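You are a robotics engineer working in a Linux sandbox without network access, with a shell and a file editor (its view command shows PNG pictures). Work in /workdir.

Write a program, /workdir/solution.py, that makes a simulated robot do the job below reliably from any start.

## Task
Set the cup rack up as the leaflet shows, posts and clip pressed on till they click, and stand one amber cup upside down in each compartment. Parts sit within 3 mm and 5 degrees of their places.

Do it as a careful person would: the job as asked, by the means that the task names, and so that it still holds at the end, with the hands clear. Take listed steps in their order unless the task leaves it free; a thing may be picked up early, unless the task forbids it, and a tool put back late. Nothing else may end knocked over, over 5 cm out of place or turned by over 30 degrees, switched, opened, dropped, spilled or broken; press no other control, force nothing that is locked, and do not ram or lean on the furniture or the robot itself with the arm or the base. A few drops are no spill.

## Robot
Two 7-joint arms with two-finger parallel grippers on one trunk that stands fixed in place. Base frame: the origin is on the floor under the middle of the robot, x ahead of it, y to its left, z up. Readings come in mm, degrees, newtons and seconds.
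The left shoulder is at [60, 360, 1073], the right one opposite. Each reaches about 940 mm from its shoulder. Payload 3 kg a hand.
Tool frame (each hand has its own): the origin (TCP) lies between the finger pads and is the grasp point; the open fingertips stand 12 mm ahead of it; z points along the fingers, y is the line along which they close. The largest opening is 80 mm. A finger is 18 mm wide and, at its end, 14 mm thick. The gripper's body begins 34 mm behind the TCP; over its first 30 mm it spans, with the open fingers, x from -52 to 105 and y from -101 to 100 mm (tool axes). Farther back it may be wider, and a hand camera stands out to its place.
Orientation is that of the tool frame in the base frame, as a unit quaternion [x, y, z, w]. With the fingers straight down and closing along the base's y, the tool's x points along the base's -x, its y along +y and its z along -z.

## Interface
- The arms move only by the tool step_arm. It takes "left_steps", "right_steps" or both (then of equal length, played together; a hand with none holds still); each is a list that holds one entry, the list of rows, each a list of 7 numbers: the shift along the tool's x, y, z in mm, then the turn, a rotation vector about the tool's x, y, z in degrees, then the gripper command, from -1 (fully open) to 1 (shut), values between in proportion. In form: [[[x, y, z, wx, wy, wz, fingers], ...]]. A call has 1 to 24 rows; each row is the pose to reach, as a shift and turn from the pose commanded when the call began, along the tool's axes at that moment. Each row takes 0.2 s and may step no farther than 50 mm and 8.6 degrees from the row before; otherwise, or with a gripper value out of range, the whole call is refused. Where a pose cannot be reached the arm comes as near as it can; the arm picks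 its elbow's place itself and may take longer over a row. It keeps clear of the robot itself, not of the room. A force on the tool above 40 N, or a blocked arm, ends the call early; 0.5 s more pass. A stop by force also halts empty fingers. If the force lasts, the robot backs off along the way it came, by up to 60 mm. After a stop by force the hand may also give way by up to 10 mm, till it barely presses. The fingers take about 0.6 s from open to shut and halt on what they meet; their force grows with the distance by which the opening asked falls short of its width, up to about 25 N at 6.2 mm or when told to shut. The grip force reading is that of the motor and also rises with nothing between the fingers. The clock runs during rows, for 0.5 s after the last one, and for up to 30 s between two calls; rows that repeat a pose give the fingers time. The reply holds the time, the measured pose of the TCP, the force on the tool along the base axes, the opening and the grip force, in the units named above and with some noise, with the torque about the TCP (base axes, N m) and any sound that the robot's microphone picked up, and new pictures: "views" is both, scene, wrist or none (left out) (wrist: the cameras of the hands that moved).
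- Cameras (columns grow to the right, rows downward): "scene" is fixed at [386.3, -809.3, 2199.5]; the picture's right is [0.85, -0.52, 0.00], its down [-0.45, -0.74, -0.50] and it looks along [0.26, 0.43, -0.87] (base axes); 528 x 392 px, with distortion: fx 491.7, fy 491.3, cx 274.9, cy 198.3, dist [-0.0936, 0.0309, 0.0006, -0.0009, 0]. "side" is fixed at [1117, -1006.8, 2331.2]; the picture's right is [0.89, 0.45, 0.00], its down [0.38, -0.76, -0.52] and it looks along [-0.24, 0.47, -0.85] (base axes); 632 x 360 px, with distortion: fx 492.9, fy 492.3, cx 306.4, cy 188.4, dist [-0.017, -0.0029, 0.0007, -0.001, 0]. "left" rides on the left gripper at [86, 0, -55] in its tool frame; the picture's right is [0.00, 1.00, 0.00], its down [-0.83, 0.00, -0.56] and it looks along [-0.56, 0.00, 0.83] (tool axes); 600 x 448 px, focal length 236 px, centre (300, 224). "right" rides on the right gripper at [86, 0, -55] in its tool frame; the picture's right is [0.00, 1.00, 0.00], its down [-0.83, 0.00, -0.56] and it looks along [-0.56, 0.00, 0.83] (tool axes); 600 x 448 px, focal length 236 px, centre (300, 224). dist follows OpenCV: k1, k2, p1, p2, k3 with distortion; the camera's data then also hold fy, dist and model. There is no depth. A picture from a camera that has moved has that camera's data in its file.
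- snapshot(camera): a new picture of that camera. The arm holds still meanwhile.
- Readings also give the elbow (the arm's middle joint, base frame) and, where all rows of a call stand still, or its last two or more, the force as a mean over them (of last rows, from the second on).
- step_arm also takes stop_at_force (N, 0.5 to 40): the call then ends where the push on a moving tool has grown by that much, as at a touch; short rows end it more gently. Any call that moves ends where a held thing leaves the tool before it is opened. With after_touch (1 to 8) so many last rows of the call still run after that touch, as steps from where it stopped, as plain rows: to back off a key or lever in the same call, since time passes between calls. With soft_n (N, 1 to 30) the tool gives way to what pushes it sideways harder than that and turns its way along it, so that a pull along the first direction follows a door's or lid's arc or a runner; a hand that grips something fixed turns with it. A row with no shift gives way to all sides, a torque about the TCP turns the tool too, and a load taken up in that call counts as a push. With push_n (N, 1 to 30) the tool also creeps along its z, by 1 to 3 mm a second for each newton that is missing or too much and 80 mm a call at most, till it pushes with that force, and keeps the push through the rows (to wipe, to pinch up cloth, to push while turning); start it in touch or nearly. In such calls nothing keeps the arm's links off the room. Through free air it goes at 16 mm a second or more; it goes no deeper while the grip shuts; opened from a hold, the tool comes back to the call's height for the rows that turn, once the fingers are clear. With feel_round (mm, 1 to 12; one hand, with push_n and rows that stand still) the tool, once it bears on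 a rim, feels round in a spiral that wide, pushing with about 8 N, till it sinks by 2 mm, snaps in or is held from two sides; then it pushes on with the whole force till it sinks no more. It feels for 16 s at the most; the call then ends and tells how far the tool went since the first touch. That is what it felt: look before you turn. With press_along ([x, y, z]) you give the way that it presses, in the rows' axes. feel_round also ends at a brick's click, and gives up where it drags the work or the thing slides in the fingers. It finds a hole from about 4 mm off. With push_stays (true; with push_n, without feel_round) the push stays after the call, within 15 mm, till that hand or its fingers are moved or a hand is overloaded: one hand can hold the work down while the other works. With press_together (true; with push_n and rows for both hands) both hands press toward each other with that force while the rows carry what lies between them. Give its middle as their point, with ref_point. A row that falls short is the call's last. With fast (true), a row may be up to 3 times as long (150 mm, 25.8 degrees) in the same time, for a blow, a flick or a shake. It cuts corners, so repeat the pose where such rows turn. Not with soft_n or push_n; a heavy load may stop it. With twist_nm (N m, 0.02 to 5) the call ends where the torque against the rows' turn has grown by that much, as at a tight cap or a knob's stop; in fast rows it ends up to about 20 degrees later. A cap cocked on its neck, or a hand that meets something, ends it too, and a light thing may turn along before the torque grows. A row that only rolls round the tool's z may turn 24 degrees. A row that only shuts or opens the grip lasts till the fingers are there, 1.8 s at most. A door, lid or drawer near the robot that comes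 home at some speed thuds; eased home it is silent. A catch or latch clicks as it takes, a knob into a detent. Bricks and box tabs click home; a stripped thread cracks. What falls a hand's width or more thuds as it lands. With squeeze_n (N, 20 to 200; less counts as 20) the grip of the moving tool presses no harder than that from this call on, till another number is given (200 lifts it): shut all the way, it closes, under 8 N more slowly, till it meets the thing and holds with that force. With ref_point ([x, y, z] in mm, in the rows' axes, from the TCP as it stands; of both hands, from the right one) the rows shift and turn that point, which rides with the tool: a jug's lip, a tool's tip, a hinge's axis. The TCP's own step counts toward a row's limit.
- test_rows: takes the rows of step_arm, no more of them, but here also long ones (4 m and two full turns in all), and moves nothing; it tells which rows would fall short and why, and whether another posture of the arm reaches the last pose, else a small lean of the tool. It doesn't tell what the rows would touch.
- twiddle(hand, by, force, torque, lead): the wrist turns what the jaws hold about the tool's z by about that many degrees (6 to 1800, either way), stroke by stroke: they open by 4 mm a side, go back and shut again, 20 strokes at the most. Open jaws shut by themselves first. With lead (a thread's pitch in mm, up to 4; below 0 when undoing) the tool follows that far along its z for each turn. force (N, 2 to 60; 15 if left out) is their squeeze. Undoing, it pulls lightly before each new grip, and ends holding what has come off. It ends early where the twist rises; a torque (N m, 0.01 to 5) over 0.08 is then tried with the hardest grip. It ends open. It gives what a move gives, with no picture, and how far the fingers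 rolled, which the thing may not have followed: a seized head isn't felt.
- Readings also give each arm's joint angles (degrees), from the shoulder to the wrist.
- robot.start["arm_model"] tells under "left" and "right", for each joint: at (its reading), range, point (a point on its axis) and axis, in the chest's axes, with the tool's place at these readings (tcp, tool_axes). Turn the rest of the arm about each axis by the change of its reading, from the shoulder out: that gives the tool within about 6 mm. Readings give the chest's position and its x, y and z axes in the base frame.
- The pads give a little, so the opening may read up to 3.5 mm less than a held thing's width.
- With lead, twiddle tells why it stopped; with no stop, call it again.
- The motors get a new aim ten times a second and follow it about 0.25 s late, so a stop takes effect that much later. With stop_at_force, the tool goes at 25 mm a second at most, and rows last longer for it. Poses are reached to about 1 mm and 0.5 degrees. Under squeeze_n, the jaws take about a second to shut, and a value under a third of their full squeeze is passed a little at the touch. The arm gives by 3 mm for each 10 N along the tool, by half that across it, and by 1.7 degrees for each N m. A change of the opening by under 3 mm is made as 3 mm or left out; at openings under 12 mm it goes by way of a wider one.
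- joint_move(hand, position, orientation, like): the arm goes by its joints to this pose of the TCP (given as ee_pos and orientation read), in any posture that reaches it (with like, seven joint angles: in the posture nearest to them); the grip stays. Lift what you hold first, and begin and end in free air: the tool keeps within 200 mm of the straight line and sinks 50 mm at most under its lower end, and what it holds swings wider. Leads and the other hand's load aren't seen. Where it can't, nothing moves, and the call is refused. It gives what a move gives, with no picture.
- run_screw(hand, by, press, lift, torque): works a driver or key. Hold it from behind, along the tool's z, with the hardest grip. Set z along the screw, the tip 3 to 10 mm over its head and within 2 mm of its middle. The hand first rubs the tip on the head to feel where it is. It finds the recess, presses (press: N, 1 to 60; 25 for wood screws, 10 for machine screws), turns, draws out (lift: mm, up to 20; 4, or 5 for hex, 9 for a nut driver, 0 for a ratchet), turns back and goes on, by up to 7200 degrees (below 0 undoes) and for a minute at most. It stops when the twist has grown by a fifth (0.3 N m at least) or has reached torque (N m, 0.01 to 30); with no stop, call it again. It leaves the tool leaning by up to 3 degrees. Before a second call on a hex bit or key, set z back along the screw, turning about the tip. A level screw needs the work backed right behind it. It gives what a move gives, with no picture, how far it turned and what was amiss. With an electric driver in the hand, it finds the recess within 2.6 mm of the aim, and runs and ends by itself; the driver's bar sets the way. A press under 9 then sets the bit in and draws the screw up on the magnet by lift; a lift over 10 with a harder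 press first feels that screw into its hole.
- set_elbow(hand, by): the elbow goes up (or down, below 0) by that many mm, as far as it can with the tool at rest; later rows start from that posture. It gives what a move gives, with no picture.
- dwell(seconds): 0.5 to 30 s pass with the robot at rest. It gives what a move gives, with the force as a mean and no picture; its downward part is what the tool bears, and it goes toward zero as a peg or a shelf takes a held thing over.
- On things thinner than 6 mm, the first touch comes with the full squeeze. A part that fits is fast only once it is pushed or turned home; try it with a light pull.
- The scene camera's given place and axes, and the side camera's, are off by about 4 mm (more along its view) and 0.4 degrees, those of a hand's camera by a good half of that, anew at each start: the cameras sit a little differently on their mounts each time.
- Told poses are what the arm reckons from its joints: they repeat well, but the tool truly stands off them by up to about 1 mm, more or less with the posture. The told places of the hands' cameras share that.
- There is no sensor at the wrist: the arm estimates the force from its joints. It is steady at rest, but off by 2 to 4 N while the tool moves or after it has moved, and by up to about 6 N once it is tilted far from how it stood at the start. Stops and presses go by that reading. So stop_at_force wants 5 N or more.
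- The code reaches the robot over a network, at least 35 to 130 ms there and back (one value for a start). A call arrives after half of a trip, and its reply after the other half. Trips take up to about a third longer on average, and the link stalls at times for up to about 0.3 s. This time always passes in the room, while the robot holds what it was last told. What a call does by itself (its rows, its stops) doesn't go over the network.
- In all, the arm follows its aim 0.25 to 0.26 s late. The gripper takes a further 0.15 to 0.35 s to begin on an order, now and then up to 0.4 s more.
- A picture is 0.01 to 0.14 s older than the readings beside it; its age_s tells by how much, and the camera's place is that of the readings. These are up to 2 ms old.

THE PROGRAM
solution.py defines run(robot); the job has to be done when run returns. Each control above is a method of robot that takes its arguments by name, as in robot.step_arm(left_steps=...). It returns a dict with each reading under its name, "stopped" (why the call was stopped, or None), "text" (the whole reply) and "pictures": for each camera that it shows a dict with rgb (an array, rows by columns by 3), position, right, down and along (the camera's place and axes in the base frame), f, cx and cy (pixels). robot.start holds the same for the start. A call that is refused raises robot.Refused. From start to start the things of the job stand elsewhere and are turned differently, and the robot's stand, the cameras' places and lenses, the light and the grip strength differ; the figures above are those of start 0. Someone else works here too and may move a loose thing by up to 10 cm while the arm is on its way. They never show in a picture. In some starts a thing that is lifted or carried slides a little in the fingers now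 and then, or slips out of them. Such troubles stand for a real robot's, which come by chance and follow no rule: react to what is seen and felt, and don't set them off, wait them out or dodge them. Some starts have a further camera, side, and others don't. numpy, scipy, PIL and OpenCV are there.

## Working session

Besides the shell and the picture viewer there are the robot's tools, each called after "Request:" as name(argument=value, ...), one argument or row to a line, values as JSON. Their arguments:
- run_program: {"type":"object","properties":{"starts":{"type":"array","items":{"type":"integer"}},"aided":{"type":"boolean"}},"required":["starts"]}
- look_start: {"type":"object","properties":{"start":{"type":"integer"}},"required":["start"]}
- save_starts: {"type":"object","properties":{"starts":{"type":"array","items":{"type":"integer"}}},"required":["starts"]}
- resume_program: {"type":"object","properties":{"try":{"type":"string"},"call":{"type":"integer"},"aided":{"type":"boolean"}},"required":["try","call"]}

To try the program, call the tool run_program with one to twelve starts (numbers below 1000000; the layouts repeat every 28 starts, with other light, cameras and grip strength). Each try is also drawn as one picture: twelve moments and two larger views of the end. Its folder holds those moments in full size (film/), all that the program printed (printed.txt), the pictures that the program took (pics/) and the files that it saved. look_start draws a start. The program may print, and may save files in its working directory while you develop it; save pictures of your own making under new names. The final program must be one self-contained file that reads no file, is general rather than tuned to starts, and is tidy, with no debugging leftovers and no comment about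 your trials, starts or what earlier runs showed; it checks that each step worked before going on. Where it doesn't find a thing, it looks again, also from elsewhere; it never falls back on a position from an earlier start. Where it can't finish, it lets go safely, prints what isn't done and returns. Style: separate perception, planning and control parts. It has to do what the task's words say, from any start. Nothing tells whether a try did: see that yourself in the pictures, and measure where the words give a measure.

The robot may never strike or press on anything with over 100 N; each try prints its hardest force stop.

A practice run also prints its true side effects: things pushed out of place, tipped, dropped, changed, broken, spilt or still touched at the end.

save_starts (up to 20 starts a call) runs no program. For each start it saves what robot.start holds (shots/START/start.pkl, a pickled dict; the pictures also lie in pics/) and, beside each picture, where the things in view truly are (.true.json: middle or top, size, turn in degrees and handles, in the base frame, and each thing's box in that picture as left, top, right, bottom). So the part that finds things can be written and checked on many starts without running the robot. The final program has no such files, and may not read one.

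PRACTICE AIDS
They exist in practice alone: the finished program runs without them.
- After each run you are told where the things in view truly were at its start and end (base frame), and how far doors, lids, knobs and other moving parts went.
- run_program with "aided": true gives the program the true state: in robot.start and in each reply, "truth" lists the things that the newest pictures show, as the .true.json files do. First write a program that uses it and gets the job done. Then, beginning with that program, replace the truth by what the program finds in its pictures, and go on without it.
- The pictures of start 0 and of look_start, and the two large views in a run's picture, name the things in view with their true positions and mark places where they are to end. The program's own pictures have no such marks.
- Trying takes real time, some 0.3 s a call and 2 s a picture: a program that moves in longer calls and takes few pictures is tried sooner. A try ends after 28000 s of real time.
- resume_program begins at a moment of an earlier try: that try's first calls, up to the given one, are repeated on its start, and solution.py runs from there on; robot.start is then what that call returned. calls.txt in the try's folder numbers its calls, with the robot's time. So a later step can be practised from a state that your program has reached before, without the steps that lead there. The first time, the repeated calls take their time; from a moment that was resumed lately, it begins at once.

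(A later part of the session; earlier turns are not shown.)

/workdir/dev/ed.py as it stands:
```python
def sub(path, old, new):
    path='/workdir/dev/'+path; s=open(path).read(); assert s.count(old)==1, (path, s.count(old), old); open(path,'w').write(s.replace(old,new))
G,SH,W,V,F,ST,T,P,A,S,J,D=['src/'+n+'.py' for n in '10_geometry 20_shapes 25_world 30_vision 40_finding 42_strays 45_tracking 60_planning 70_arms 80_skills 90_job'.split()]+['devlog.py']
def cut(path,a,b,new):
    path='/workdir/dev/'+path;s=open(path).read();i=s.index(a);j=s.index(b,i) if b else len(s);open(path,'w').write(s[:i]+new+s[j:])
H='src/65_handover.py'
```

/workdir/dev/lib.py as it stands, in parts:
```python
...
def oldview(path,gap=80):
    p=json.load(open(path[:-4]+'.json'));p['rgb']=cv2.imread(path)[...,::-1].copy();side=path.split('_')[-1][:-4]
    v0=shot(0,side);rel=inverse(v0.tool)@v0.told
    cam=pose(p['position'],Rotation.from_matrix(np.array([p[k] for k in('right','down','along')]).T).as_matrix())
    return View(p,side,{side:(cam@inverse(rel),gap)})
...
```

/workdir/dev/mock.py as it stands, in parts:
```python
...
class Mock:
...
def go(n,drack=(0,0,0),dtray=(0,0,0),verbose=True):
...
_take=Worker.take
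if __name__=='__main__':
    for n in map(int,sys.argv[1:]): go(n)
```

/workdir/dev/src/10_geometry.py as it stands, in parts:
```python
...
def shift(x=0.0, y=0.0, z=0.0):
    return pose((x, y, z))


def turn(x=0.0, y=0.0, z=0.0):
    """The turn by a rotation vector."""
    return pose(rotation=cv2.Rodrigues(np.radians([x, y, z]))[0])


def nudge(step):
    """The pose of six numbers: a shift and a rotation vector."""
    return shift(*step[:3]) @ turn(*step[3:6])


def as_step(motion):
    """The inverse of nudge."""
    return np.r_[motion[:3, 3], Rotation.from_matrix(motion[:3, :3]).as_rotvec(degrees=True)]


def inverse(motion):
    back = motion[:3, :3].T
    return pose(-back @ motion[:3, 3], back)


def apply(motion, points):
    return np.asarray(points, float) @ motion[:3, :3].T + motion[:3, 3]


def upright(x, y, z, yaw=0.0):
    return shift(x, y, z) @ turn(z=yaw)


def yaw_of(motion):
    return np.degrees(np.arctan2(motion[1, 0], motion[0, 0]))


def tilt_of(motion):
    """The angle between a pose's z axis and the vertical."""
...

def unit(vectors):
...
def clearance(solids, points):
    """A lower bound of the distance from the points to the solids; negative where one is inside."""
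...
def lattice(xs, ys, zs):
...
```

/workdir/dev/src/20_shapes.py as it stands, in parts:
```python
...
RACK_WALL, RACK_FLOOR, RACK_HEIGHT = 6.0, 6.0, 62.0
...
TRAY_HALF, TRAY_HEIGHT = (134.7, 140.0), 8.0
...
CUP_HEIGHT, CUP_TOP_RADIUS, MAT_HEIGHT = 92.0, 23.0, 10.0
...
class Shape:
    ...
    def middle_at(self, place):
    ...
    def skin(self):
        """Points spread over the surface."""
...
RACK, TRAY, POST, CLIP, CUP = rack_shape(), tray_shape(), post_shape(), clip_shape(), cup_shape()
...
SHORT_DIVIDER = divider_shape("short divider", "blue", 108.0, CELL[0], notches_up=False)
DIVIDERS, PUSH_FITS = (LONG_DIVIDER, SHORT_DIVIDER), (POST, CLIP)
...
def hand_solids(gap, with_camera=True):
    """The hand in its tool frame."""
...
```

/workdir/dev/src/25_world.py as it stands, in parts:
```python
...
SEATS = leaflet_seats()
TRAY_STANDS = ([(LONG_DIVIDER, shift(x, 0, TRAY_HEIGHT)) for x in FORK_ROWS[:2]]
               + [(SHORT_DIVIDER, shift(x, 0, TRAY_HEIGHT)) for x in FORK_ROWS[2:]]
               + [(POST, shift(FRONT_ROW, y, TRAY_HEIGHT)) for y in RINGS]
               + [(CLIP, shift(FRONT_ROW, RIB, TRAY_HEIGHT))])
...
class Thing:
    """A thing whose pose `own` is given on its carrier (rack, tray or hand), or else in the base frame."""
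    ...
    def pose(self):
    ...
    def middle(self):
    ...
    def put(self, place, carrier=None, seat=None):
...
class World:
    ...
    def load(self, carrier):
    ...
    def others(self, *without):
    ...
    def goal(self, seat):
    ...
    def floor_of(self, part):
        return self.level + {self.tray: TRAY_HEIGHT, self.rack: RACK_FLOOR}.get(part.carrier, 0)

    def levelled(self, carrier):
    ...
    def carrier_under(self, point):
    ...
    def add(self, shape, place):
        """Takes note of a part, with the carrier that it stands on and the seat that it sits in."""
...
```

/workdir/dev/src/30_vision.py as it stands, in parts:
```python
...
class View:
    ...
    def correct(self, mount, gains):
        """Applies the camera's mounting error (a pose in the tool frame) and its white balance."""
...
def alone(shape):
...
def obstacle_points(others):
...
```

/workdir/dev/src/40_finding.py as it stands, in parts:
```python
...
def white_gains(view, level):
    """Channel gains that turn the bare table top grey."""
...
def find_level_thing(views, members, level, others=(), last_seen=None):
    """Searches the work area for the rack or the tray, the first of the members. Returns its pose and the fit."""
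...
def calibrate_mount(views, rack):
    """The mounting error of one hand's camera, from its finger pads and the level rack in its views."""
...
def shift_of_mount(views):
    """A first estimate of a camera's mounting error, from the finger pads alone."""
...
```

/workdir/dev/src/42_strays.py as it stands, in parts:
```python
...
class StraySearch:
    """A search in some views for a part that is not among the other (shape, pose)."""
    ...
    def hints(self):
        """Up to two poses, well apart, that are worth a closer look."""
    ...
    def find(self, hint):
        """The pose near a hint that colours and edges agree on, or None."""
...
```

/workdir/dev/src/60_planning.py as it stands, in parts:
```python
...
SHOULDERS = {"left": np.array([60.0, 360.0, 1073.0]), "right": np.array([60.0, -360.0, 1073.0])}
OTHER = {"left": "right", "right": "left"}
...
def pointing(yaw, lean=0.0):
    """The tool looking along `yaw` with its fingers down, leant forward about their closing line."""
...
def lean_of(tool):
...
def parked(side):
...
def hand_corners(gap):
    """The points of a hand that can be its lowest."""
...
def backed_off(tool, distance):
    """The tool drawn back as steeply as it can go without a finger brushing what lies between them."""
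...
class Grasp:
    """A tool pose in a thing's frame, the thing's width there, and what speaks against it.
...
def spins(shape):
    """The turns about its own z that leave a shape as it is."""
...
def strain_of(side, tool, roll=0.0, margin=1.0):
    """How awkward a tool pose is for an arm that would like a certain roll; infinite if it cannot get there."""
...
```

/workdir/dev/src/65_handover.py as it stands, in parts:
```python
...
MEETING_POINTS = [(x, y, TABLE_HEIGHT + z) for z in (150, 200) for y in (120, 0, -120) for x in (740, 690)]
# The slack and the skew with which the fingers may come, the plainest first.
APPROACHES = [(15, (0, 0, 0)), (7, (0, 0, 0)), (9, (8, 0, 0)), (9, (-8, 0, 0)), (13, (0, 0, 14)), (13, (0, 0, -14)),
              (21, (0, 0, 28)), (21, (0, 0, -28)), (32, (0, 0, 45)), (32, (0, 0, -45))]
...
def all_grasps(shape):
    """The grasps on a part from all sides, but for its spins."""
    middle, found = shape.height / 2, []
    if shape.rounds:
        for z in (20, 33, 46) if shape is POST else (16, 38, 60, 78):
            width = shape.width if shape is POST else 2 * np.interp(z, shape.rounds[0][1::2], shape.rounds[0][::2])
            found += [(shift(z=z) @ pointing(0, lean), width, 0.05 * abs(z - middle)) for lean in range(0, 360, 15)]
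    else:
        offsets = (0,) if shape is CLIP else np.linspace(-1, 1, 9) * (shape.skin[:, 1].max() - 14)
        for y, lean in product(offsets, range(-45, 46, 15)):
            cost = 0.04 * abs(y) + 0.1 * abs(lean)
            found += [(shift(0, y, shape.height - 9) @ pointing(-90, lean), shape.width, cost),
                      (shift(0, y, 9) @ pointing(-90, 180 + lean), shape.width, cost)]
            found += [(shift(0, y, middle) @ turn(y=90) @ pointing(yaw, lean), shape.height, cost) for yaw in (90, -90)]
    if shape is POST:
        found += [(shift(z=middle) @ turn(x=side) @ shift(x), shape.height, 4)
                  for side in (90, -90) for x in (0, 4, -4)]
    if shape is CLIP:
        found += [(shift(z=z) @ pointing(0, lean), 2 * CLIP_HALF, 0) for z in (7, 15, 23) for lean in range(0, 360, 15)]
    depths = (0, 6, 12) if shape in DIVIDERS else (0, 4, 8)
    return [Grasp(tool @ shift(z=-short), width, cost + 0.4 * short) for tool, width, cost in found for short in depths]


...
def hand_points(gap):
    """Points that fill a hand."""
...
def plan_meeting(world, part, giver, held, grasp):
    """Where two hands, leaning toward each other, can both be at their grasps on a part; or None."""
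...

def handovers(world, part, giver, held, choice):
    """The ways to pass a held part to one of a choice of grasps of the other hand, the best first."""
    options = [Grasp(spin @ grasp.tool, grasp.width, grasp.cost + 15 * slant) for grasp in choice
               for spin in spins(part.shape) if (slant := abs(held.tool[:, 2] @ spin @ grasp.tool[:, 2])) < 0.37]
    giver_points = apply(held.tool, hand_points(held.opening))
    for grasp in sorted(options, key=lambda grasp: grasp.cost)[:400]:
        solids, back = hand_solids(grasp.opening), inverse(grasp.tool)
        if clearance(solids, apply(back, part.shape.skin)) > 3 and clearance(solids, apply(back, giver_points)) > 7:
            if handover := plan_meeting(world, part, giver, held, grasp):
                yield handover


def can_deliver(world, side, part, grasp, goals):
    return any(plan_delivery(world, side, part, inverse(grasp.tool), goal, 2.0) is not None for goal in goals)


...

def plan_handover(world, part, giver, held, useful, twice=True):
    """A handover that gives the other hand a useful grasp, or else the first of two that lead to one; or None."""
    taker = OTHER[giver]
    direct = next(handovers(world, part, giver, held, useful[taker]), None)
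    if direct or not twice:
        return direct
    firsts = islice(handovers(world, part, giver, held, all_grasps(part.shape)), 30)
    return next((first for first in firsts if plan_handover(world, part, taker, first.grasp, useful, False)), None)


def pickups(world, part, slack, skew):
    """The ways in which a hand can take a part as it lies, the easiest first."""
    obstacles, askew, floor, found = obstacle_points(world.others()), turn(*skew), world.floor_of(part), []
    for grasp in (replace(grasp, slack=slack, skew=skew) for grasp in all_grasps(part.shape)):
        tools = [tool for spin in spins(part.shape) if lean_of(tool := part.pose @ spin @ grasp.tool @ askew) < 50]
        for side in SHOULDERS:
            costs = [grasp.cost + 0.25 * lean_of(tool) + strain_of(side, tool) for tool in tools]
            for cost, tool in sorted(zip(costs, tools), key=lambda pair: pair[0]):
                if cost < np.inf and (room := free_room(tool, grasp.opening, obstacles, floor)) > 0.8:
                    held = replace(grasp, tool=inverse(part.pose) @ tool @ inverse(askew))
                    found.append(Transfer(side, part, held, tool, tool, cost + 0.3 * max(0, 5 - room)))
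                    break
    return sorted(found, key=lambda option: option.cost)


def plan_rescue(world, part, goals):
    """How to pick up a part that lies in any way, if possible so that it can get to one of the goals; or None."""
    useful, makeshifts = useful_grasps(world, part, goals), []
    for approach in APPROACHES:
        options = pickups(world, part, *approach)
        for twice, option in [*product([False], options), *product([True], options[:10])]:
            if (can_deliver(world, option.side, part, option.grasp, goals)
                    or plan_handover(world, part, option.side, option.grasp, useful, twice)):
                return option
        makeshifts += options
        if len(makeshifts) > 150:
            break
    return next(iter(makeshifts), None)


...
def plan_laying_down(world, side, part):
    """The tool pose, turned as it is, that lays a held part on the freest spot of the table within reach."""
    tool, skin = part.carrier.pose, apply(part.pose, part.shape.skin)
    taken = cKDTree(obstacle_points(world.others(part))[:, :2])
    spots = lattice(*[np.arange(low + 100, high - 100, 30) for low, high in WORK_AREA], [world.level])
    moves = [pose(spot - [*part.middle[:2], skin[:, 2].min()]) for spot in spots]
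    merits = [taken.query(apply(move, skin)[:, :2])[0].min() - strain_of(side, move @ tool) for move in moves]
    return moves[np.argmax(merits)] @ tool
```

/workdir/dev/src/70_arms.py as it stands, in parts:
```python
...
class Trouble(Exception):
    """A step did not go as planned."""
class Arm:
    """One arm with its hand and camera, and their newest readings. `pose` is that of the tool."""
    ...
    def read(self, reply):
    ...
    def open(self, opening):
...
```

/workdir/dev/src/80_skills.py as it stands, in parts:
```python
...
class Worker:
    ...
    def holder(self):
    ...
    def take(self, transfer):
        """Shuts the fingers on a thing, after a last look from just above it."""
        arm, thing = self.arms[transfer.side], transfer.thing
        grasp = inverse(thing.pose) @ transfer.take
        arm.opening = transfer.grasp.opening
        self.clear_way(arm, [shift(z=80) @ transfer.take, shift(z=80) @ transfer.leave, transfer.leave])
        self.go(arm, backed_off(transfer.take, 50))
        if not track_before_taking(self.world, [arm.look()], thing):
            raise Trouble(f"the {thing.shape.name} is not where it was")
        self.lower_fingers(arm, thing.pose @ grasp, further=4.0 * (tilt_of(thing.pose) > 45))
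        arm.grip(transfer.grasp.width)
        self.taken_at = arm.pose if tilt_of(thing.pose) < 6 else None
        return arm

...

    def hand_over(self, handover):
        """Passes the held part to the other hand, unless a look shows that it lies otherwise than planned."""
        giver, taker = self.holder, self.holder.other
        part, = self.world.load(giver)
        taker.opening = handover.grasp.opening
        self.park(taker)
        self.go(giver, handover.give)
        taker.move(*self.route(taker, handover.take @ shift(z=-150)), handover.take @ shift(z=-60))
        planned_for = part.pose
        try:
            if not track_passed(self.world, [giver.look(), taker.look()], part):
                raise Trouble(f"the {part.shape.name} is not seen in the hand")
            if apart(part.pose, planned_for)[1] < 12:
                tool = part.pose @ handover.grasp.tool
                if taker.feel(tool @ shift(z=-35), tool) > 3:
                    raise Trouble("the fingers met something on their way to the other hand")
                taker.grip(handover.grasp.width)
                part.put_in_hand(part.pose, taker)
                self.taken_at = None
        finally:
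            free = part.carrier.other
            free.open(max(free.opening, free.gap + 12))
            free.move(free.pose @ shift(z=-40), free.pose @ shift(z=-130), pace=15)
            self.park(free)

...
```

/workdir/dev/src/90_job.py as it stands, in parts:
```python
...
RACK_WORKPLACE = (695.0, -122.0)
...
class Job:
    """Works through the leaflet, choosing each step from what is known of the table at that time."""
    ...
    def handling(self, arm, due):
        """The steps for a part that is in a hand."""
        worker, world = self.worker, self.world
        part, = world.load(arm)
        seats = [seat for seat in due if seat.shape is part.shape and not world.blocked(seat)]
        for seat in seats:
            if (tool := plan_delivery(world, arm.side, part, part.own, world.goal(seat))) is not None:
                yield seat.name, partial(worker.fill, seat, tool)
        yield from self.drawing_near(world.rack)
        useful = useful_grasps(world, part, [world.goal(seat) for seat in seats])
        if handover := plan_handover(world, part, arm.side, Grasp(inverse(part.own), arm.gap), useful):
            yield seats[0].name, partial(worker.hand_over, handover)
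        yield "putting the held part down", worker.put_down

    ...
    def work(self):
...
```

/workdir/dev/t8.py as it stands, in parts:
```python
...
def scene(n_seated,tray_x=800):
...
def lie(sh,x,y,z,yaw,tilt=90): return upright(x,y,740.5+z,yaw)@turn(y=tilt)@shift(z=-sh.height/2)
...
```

View /tmp/a.png

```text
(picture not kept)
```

```bash
cd /workdir/dev && cat > mc.py <<'E'
"""Recovery logic on a kinematic mock: python3 mc.py KIND FIRST LAST   (kinds: post clip long short cup)"""
from mock import *
import mock,io,contextlib
from scipy.optimize import linprog
class Done(Exception): pass
def field_points(W,mat):
    P=[obstacle_points(W.others()),apply(W.tray.pose,lattice(np.arange(-132,133,8),np.arange(-138,139,8),[8])),apply(W.rack.pose,lattice(np.arange(-110,111,8),np.arange(-130,131,8),[6])),mat,lattice(np.arange(560,1000,8),np.arange(-650,450,8),[W.level])]
    return np.vstack(P)
def rest(sh,x,y,yaw,P):
    L=apply(inverse(upright(x,y,0,yaw)),P);a=sh.height/2
    b={POST:8.8,CUP:25.5}.get(sh) or sh.skin[:,1].max()
    L=L[(abs(L[:,0])<a)&(abs(L[:,1])<b)];h=L[:,2]+(np.sqrt(b*b-L[:,1]**2) if sh.rounds else sh.width/2)
    r=linprog([1,0,0],A_ub=-np.c_[np.ones(len(L)),L[:,:2]],b_ub=-h,bounds=[(None,None),(-3,3),(0,0) if sh.rounds else(-3,3)])
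    z,p,q=r.x
    if max(abs(p)/.8,abs(q)/.45)>1: return None
    if sh.rounds:
        c=L[np.abs(z+p*L[:,0]-h)<.3]
        if c[:,1].min()>.3*b or c[:,1].max()<-.3*b: return None
    ex=unit(np.array([1,0,p]));ez=unit(np.array([-p,-q,1]))
    return upright(x,y,z,yaw)@pose(rotation=np.c_[ex,np.cross(ez,ex),ez])@turn(y=93 if sh is CUP else 90)@shift(z=-a)
MATP=lattice(np.arange(645,906,6),np.arange(-552,-287,6),[750.5])
def make(kind,seed):
    r=np.random.default_rng(seed+1000*len(kind));U=r.uniform
    n={'long':r.integers(0,2),'short':r.integers(2,4),'post':r.integers(4,8),'clip':8,'cup':r.integers(9,18)}[kind]
    W=World(level=740.5);W.rack=Thing(RACK,upright(*RACK_WORKPLACE,W.level));home=upright(U(765,812),U(168,225),W.level,U(-14,9))
    W.tray=Thing(TRAY,home@shift((720-home[0,3])/home[0,0]) if n<4 else home)
    cups=[Thing(CUP,shift(775+80*i,-420+84*j,750.5)) for j in(1,0,-1) for i in(0,1,-1)]
    W.parts=[Thing(s,o,W.tray) for s,o in TRAY_STANDS]+cups
    for p,s in zip(W.parts[:n],SEATS): p.put(W.goal(s),W.rack,s);p.clicked=True
    p=W.parts.pop(n);sh=p.shape;P=field_points(W,MATP)
    while True:
        c=p.middle[:2]+U(0,.6)*(W.goal(SEATS[n])[:2,3]-p.middle[:2])+r.normal(0,{'post':70,'cup':55}.get(kind,30),2)
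        yaw=yaw_of(W.tray.pose)+r.normal(0,18)+180*r.integers(2) if sh in DIVIDERS else U(0,360)
        if not 600<c[0]<930: continue
        if sh in PUSH_FITS and W.carrier_under([*c,0]) is W.rack: continue
        pl=rest(sh,*c,yaw,P)
        if pl is not None and (sh not in PUSH_FITS or sh.middle_at(pl)[2]<770) and (sh is not CUP or sh.middle_at(pl)[2]<790): return W,sh,pl,n,home
def trial(kind,seed,verbose=False):
    W,sh,pl,n,home=make(kind,seed);R=Mock(0);R.clash=False;r=np.random.default_rng(seed);ev=[];J=Job(R);J.world=J.worker.world=W
    for h in SHOULDERS: R.T[h]=J.worker.arms[h].pose=parked(h)
    J.homes={W.rack:upright(790,-122,W.level),W.tray:home};W.add(sh,pl);S={'p':W.parts[-1]};m0=S['p'].middle
    Arm.look=lambda s:None
    for f in 'track_carrier find_carrier track_together track_part track_passed track_held'.split(): setattr(lib,f,lambda *a,**k:True)
    def review(w,closely):
        if S['p'] not in W.parts:
            p=S['p'];W.add(sh,S.pop('laid',p.pose));S['p']=W.parts[-1]
    def take(w,t):
        R.width=t.grasp.width-1;arm=mock._take(w,t)
        if t.thing is S['p']:
            ev.append(f'{t.side[0].upper()}{lean_of(t.take):.0f}/{t.grasp.width:.0f}')
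            tips=apply(arm.pose,hand_corners(t.grasp.opening));over=np.all(np.abs(tips[:,:2]-MATP[:,:2].mean(0))<131,axis=1)
            if tips[over,2].min(initial=999)<750.5-7: arm.open(t.grasp.opening);raise Trouble('MAT')
            up=max(0,W.floor_of(t.thing)-1-tips[:,2].min());R.T[arm.side]=arm.pose=shift(z=up)@arm.pose@nudge(r.normal(0,(.8,0,.5,0,1,0)))
        elif t.thing.shape in(RACK,TRAY): ev.append('drag'+t.thing.shape.name)
        return arm
    def release(w,arm):
        if S['p'].carrier is arm and S['p'] not in W.parts: S['laid']=S['p'].pose;ev.append('down')
        return _o['release'](w,arm)
    def fill(w,seat,tool):
        if S['p'].carrier is w.holder: w.go(w.holder,shift(z=seat.depth+10)@tool);raise Done
        return _o['fill'](w,seat,tool)
    def hand_over(w,h):
        ev.append('>');part=W.load(w.holder)[0];R.width=h.grasp.width-1;w.holder.held_width=1;_o['hand_over'](w,h);part.own=nudge(r.normal(0,(.6,0,.6,0,.7,0)))@part.own
    def push(w,c,t): ev.append('push'+c.shape.name);return _o['push'](w,c,t)
    for f in(review,take,release,fill,hand_over,push): setattr(Worker,f.__name__,f)
    t=time.time();out=io.StringIO();ok=False
    try:
        with contextlib.redirect_stdout(out): J.work()
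    except Done: ok=True
    tr=Counter(l.split(': ',1)[1][:28] for l in out.getvalue().split('\n') if ': ' in l and not l.startswith('Not'))
    return ok,f'{kind}{seed} n{n} {m0.round()} yaw{np.degrees(np.arctan2(pl[1,2],pl[0,2])):.0f} t{tilt_of(pl):.0f} {" ".join(ev[:12])} {dict(tr) or ""} {time.time()-t:.0f}s'+' CLASH'*R.clash,ev
_o={k:getattr(Worker,k) for k in('release','fill','hand_over','push')}
if __name__=='__main__':
    seeds=range(int(sys.argv[2]),int(sys.argv[3])) if sys.argv[2]!='=' else list(map(int,sys.argv[3:]))
    for kind in sys.argv[1].split(','):
        n=d=0;t=time.time()
        for s in seeds:
            ok,line,ev=trial(kind,s);n+=ok;d+='down' in ev
            if not ok or sys.argv[2]=='=': print('ok  ' if ok else 'FAIL',line,flush=True)
        print('==',kind,n,'of',len(seeds),'put down',d,round(time.time()-t),'s',flush=True)
E
export OMP_NUM_THREADS=1 OPENBLAS_NUM_THREADS=1; (timeout 560 python3 mc.py post,clip 0 24 > /tmp/m1 2>&1 & timeout 560 python3 mc.py short,long 0 12 > /tmp/m2 2>&1; wait); cut -c1-170 /tmp/m1 /tmp/m2
```

```text
FAIL post3 n7 [712. 240. 757.] yaw-35 t90 L0/18 down pushrack {'no post is in sight and with': 6} 12s
FAIL post10 n7 [747. 253. 757.] yaw-20 t90 L0/18 down pushrack {'no post is in sight and with': 6} 12s
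FAIL post16 n4 [880.  21. 749.] yaw33 t90 pushrack {'no post is in sight and with': 6} 9s
== post 21 of 24 put down 16 62 s
FAIL clip0 n8 [644.  42. 747.] yaw113 t90 L15/39 down pushrack {'no clip is in sight and with': 6} 6s
FAIL clip1 n8 [628.  57. 752.] yaw-83 t110 R8/39 down R8/39 down R8/39 down R8/39 down R8/39 down R8/39 down {'no clip is in sight and with': 6} 32s
FAIL clip3 n8 [664.  60. 755.] yaw-122 t107 L29/39 down pushrack {'no clip is in sight and with': 6} 7s
FAIL clip5 n8 [733.  86. 755.] yaw80 t90 L0/39 down pushrack {'no clip is in sight and with': 6} 4s
FAIL clip8 n8 [725.  48. 751.] yaw94 t69 R6/39 down R6/39 down R6/39 down R6/39 down R6/39 down R6/39 down {'no clip is in sight and with': 6} 54s
FAIL clip9 n8 [700.  86. 755.] yaw-66 t90 L0/39 down pushrack {'no clip is in sight and with': 6} 4s
FAIL clip10 n8 [656.  53. 747.] yaw-156 t90 R0/30 down pushrack {'no clip is in sight and with': 6} 6s
FAIL clip11 n8 [662.  58. 753.] yaw-142 t116 L6/39 down pushrack {'no clip is in sight and with': 6} 7s
FAIL clip12 n8 [685.  90. 755.] yaw151 t90 R0/39 down pushrack {'no clip is in sight and with': 6} 5s
FAIL clip13 n8 [678.  51. 755.] yaw95 t90 R0/39 down pushrack {'no clip is in sight and with': 6} 4s
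FAIL clip14 n8 [669.  46. 747.] yaw21 t90 R0/30 down pushrack {'no clip is in sight and with': 6} 6s
FAIL clip15 n8 [649.  72. 747.] yaw152 t90 L15/30 down pushrack {'no clip is in sight and with': 6} 6s
FAIL clip17 n8 [687.  37. 754.] yaw84 t65 R6/39 down R6/39 down R6/39 down R6/39 down R6/39 down R6/39 down {'no clip is in sight and with': 6} 100s
FAIL clip20 n8 [654.  68. 747.] yaw-114 t90 L0/39 down pushrack {'no clip is in sight and with': 6} 5s
FAIL clip22 n8 [712.  40. 751.] yaw16 t84 R7/30 down R3/30 down R3/30 down R3/30 down R3/30 down R3/30 down {'no clip is in sight and with': 6} 15s
FAIL clip23 n8 [637.  51. 754.] yaw-23 t92 L13/30 down pushrack {'no clip is in sight and with': 6} 4s
== clip 8 of 24 put down 20 321 s
== short 12 of 12 put down 1 21 s
FAIL long11 n0 [674. 145. 759.] yaw167 t111 dragtray pushrack {'no long divider is in sight ': 6} 16s
== long 11 of 12 put down 1 31 s
```

```bash
cd /workdir/dev && python3 - <<'E'
from ed import *
sub('mc.py',"S['laid']=S['p'].pose;","S['laid']=shift(z=max(0,W.level-apply(S['p'].pose,sh.skin)[:,2].min()))@S['p'].pose;")
sub('mc.py',"p=S['p'];W.add(sh,S.pop('laid',p.pose));S['p']=W.parts[-1]","""p=S['p'];q=S.pop('laid',None)
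            if q is not None and 30<tilt_of(q)<150:
                q2=rest(sh,*sh.middle_at(q)[:2],np.degrees(np.arctan2(q[1,2],q[0,2])),field_points(W,MATP));q=q if q2 is None else q2;ev.append(str(sh.middle_at(q).round()))
            W.add(sh,p.pose if q is None else q);S['p']=W.parts[-1]""")
cut(H,'def handovers(','def can_deliver','''def handovers(world, part, giver, held, choice, margin):
    """The ways to pass a held part to one of a choice of grasps, with a margin between the hands; the best first."""
    options = [Grasp(spin @ grasp.tool, grasp.width, grasp.cost + 15 * slant) for grasp in choice
               for spin in spins(part.shape) if (slant := abs(held.tool[:, 2] @ spin @ grasp.tool[:, 2])) < 0.55]
    options.sort(key=lambda grasp: grasp.cost)
    giver_points = apply(held.tool, hand_points(held.opening))
    for grasp in options[::1 + len(options) // 400]:
        solids, back = hand_solids(grasp.opening), inverse(grasp.tool)
        if (clearance(solids, apply(back, part.shape.skin)) > 3
                and clearance(solids, apply(back, giver_points)) > margin
                and (handover := plan_meeting(world, part, giver, held, grasp))):
            yield handover


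''')
cut(H,'def plan_handover(','def pickups','''def plan_handover(world, part, giver, held, useful, twice=True, margin=5.5):
    """A handover that gives the other hand a useful grasp, or else the first of two that lead to one; or None."""
    taker = OTHER[giver]
    direct = next(handovers(world, part, giver, held, useful[taker], margin), None)
    if direct or not twice:
        return direct
    for first in islice(handovers(world, part, giver, held, all_grasps(part.shape), margin), 30):
        if plan_handover(world, part, taker, first.grasp, useful, False, MARGIN_AHEAD):
            return first
    return None


''')
sub(H,'''# The slack and the skew''','''MARGIN_AHEAD = 8.5
# The slack and the skew''')
sub(H,'''or plan_handover(world, part, option.side, option.grasp, useful, twice)):''','''or plan_handover(world, part, option.side, option.grasp, useful, twice, MARGIN_AHEAD)):''')
sub(H,'''                    held = replace(grasp, tool=inverse(part.pose) @ tool @ inverse(askew))
''','''                    sunk = backed_off(tool, -min(overreach(part), room + 1))
                    held = replace(grasp, tool=inverse(part.pose) @ sunk @ inverse(askew))
''')
sub(H,'''def pickups(''','''def overreach(thing):
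    """How much deeper than planned the fingers feel their way, to get well round a thing that lies."""
    return 4.0 if tilt_of(thing.pose) > 45 else 0.0


def pickups(''')
sub(S,"further=4.0 * (tilt_of(thing.pose) > 45))","further=overreach(thing))")
sub(W,'''        return self.level + {self.tray: TRAY_HEIGHT, self.rack: RACK_FLOOR}.get(part.carrier, 0)
''','''        """How far down the fingers may go round a part; a cup is on or near its mat."""
        heights = {self.tray: TRAY_HEIGHT, self.rack: RACK_FLOOR}
        return self.level + heights.get(part.carrier, MAT_HEIGHT if part.shape is CUP else 0)
''')
E
export OMP_NUM_THREADS=1 OPENBLAS_NUM_THREADS=1; (timeout 560 python3 mc.py post,cup 0 24 > /tmp/m1 2>&1 & timeout 560 python3 mc.py clip 0 16 > /tmp/m2 2>&1; wait); cut -c1-170 /tmp/m1 /tmp/m2
```

```text
FAIL post16 n4 [880.  21. 749.] yaw33 t90 pushrack {'no post is in sight and with': 6} 10s
== post 23 of 24 put down 0 53 s
FAIL cup14 n9 [ 858. -169.  766.] yaw104 t93 pushrack {'no cup is in sight and withi': 6} 40s
FAIL cup16 n12 [ 901. -129.  766.] yaw-39 t93 pushrack {'no cup is in sight and withi': 6} 23s
== cup 22 of 24 put down 0 112 s
FAIL clip0 n8 [644.  42. 747.] yaw113 t90 L15/39 down [780. 210. 755.] L0/30 down [780. 210. 755.] L0/30 down [780. 210. 755.] L0/30 down [780. 210. 755.] {'no clip is in
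FAIL clip5 n8 [733.  86. 755.] yaw80 t90 L0/39 down [810. 210. 755.] L0/30 down [810. 210. 755.] L0/30 down [810. 210. 755.] L0/30 down [810. 210. 755.] {'no clip is in s
FAIL clip10 n8 [656.  53. 747.] yaw-156 t90 R0/30 down [ 720. -600.  747.] R0/30 down [ 720. -600.  747.] R0/30 down [ 720. -600.  747.] R0/30 down [ 720. -600.  747.] {'
FAIL clip12 n8 [685.  90. 755.] yaw151 t90 L0/39 down [660. 390. 747.] L0/30 down [660. 390. 747.] L0/30 down [660. 390. 747.] L0/30 down [660. 390. 747.] {'no clip is in
FAIL clip14 n8 [669.  46. 747.] yaw21 t90 R0/30 down [ 720. -600.  747.] R0/30 down [ 720. -600.  747.] R0/30 down [ 720. -600.  747.] R0/30 down [ 720. -600.  747.] {'no
```

```bash
cd /workdir/dev && cat > t9.py <<'E'
from t8 import *
W=scene(8);p=W.parts[8];W.parts.remove(p);W.add(CLIP,lie(CLIP,740,200,14.5,0));p=W.parts[-1]
for hz,short in((7,4),(7,6),(3,4),(3,6)):
  held=Grasp(shift(z=hz)@pointing(0,90)@shift(z=-short),39.4)
  gp=apply(held.tool,hand_points(held.opening))
  for up in(-3,2):
    o=[]
    for lean in range(-30,21,10):
      for sp in spins(CLIP):
        g=Grasp(sp@shift(z=30+up)@pointing(-90,lean),13)
        o.append(f"{clearance(hand_solids(g.opening),apply(inverse(g.tool),gp)):.0f}{'' if plan_meeting(W,p,'left',held,g) else 'x'}")
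    print(hz,short,up,*o)
E
python3 t9.py
```

```text
7 4 -3 3 3 4 4 6 6 6 6 6 6 4 4
7 4 2 6 6 6 6 6 6 6 6 6 6 6 6
7 6 -3 3 3 4 4 6 6 8 8 6 6 4 4
7 6 2 8 8 8 8 8 8 8 8 8 8 8 8
3 4 -3 6 6 6 6 6 6 6 6 6 6 6 6
3 4 2 6 6 6 6 6 6 6 6 6 6 6 6
3 6 -3 7 7 8 8 8 8 8 8 8 8 8 8
3 6 2 8 8 8 8 8 8 8 8 8 8 8 8
```

```bash
cd /workdir/dev && python3 - <<'E'
from ed import *
s=open('/workdir/dev/'+H).read()
if 'MARGIN_AHEAD' in s:
    sub(H,"for z in (7, 15, 23)","for z in (4, 15, 26)")
    sub(H,'''MARGIN_AHEAD = 8.5
''','''WIDE_MARGIN, FAIR_MARGIN, LEAST_MARGIN = 8.5, 6.5, 4.0
''')
    sub(H,"useful, twice=True, margin=5.5):","useful, margin, twice):")
    sub(H,"first.grasp, useful, False, MARGIN_AHEAD):","first.grasp, useful, FAIR_MARGIN, twice=False):")
    cut(H,"        for twice, option in [*product","        makeshifts += options",'''        for margin, twice in ((WIDE_MARGIN, False), (FAIR_MARGIN, False), (FAIR_MARGIN, True)):
            for option in options[:10] if twice else options:
                if (can_deliver(world, option.side, part, option.grasp, goals)
                        or plan_handover(world, part, option.side, option.grasp, useful, margin, twice)):
                    return option
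''')
    sub(J,'''        if handover := plan_handover(world, part, arm.side, Grasp(inverse(part.own), arm.gap), useful):
            yield seats[0].name, partial(worker.hand_over, handover)
''','''        held = Grasp(inverse(part.own), arm.gap)
        for margin, twice in ((FAIR_MARGIN, False), (LEAST_MARGIN, True)):
            if handover := plan_handover(world, part, arm.side, held, useful, margin, twice):
                yield seats[0].name, partial(worker.hand_over, handover)
''')
E
export OMP_NUM_THREADS=1 OPENBLAS_NUM_THREADS=1; (timeout 560 python3 mc.py short,long 0 40 > /tmp/m1 2>&1 & timeout 560 python3 mc.py clip 0 20 > /tmp/m2 2>&1; wait); cut -c1-170 /tmp/m1 /tmp/m2
```

```text
FAIL short23 n3 [868. 145. 748.] yaw-174 t79 dragtray pushrack {'no short divider is in sight': 6} 6s
FAIL short31 n2 [761. 154. 763.] yaw-10 t117 dragtray pushrack {'no short divider is in sight': 6} 8s
== short 38 of 40 put down 0 80 s
FAIL long11 n0 [674. 145. 759.] yaw167 t111 dragtray pushrack {'no long divider is in sight ': 6} 17s
== long 39 of 40 put down 0 65 s
FAIL clip4 n8 [691.  54. 755.] yaw-47 t104 R45/39 down [ 900. -600.  747.] pushrack {'no clip is in sight and with': 6} 4s
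FAIL clip10 n8 [656.  53. 747.] yaw-156 t90 R0/30 down [ 720. -600.  747.] R0/30 down [ 720. -600.  747.] R0/30 down [ 720. -600.  747.] R0/30 down [ 720. -600.  747.] {'
FAIL clip14 n8 [669.  46. 747.] yaw21 t90 R0/30 down [ 720. -600.  747.] R0/30 down [ 720. -600.  747.] R0/30 down [ 720. -600.  747.] R0/30 down [ 720. -600.  747.] {'no
== clip 17 of 20 put down 13 206 s
```

```bash
cd /workdir/dev && python3 - <<'E'
from ed import *
sub(H,'''    merits = [taken.query(apply(move, skin)[:, :2])[0].min() - strain_of(side, move @ tool) for move in moves]
    return moves[np.argmax(merits)] @ tool
''','''    merits = [min(taken.query(apply(move, skin)[:, :2])[0].min(), 55) - strain_of(side, move @ tool) for move in moves]
    return moves[np.argmax(merits - 0.05 * np.hypot(*spots[:, :2].T))] @ tool
''')
sub(H,"lays a held part on the freest spot of the table within reach.","lays a held part on a free spot of the table near the robot.")
E
cat > t10.py <<'E'
from lib import *
D='../runs/021_start24/pics/';fs=sorted(glob.glob(D+'*.png'));N={int(f.split('/')[-1][:3]):f for f in fs if '000_' not in f};print([f"{n}{N[n][-5]=='t' and N[n].split('_')[-1][0]}" for n in N][:62])
cal={}
def V(n):
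    v=oldview(N[n]);v.n=n
    if v.side in cal: v.correct(*cal[v.side])
    return v
ks=list(N)
for pair in(ks[0:2],ks[4:6]):
    vs=[V(n) for n in pair];m,g=shift_of_mount(vs),white_gains(vs[0],740)
    for v in vs:v.correct(m,g)
    r,f=find_level_thing(vs,alone(RACK),740);e,r=calibrate_mount(vs,upright(*r[:3,3],yaw_of(r)));cal[vs[0].side]=(e@m,g)
W=World(level=740.3);W.rack=Thing(RACK,find_level_thing([V(172),V(174)],alone(RACK),W.level)[0])
W.tray=Thing(TRAY,find_level_thing([V(176),V(178)],alone(TRAY)+TRAY_STANDS[4:],W.level,W.others())[0])
W.parts=[Thing(s.shape,s.place,W.rack,s) for s in SEATS[:3]]+[Thing(s,o,W.tray) for s,o in TRAY_STANDS[4:]]
print(as_step(W.rack.pose),as_step(W.tray.pose));sh=SHORT_DIVIDER
for h in StraySearch([V(n) for n in(172,174,176,178)],sh,W.level,W.others()).hints()[:1]:
    vs=[V(n) for n in(163,165,176,178,203,205)];pl=StraySearch(vs,sh,W.level,W.others()).find(h);print(sh.middle_at(pl),pl[:3,:3].T)
    W.add(sh,pl);pickle.dump((W.rack.pose,W.tray.pose,pl),open('/tmp/c24.pkl','wb'))
    for a in APPROACHES: print(len(pickups(W,W.parts[-1],*a)),end=' ')
E
python3 t10.py
```

```text
['2r', '5r', '8r', '10r', '13l', '15l', '18l', '20l', '23r', '30r', '33l', '41l', '45l', '53l', '54r', '59l', '60r', '64l', '72l', '73r', '78l', '79r', '83l', '95r', '98r', '100l', '103l', '105r', '108r', '110l', '113l', '116r', '119r', '123l', '132l', '133r', '137l', '138r', '144r', '147r', '149l', '151l', '154r', '156r', '158r', '160r', '163l', '165l', '167r', '169r', '172r', '174r', '176l', '178l', '181r', '183r', '185r', '187r', '190l', '192l', '194r', '196r']
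[ 693.24 -123.02  740.35    0.17    0.17   -0.35] [720.5  209.73 739.6   -0.2    0.26  -8.44]
[784.62 121.18 758.73] [[ 0.42 -0.03  0.91]
 [-0.06 -1.    0.  ]
 [ 0.9  -0.06 -0.43]]
0 0 0 0 0 0 0 0 0 0 
```

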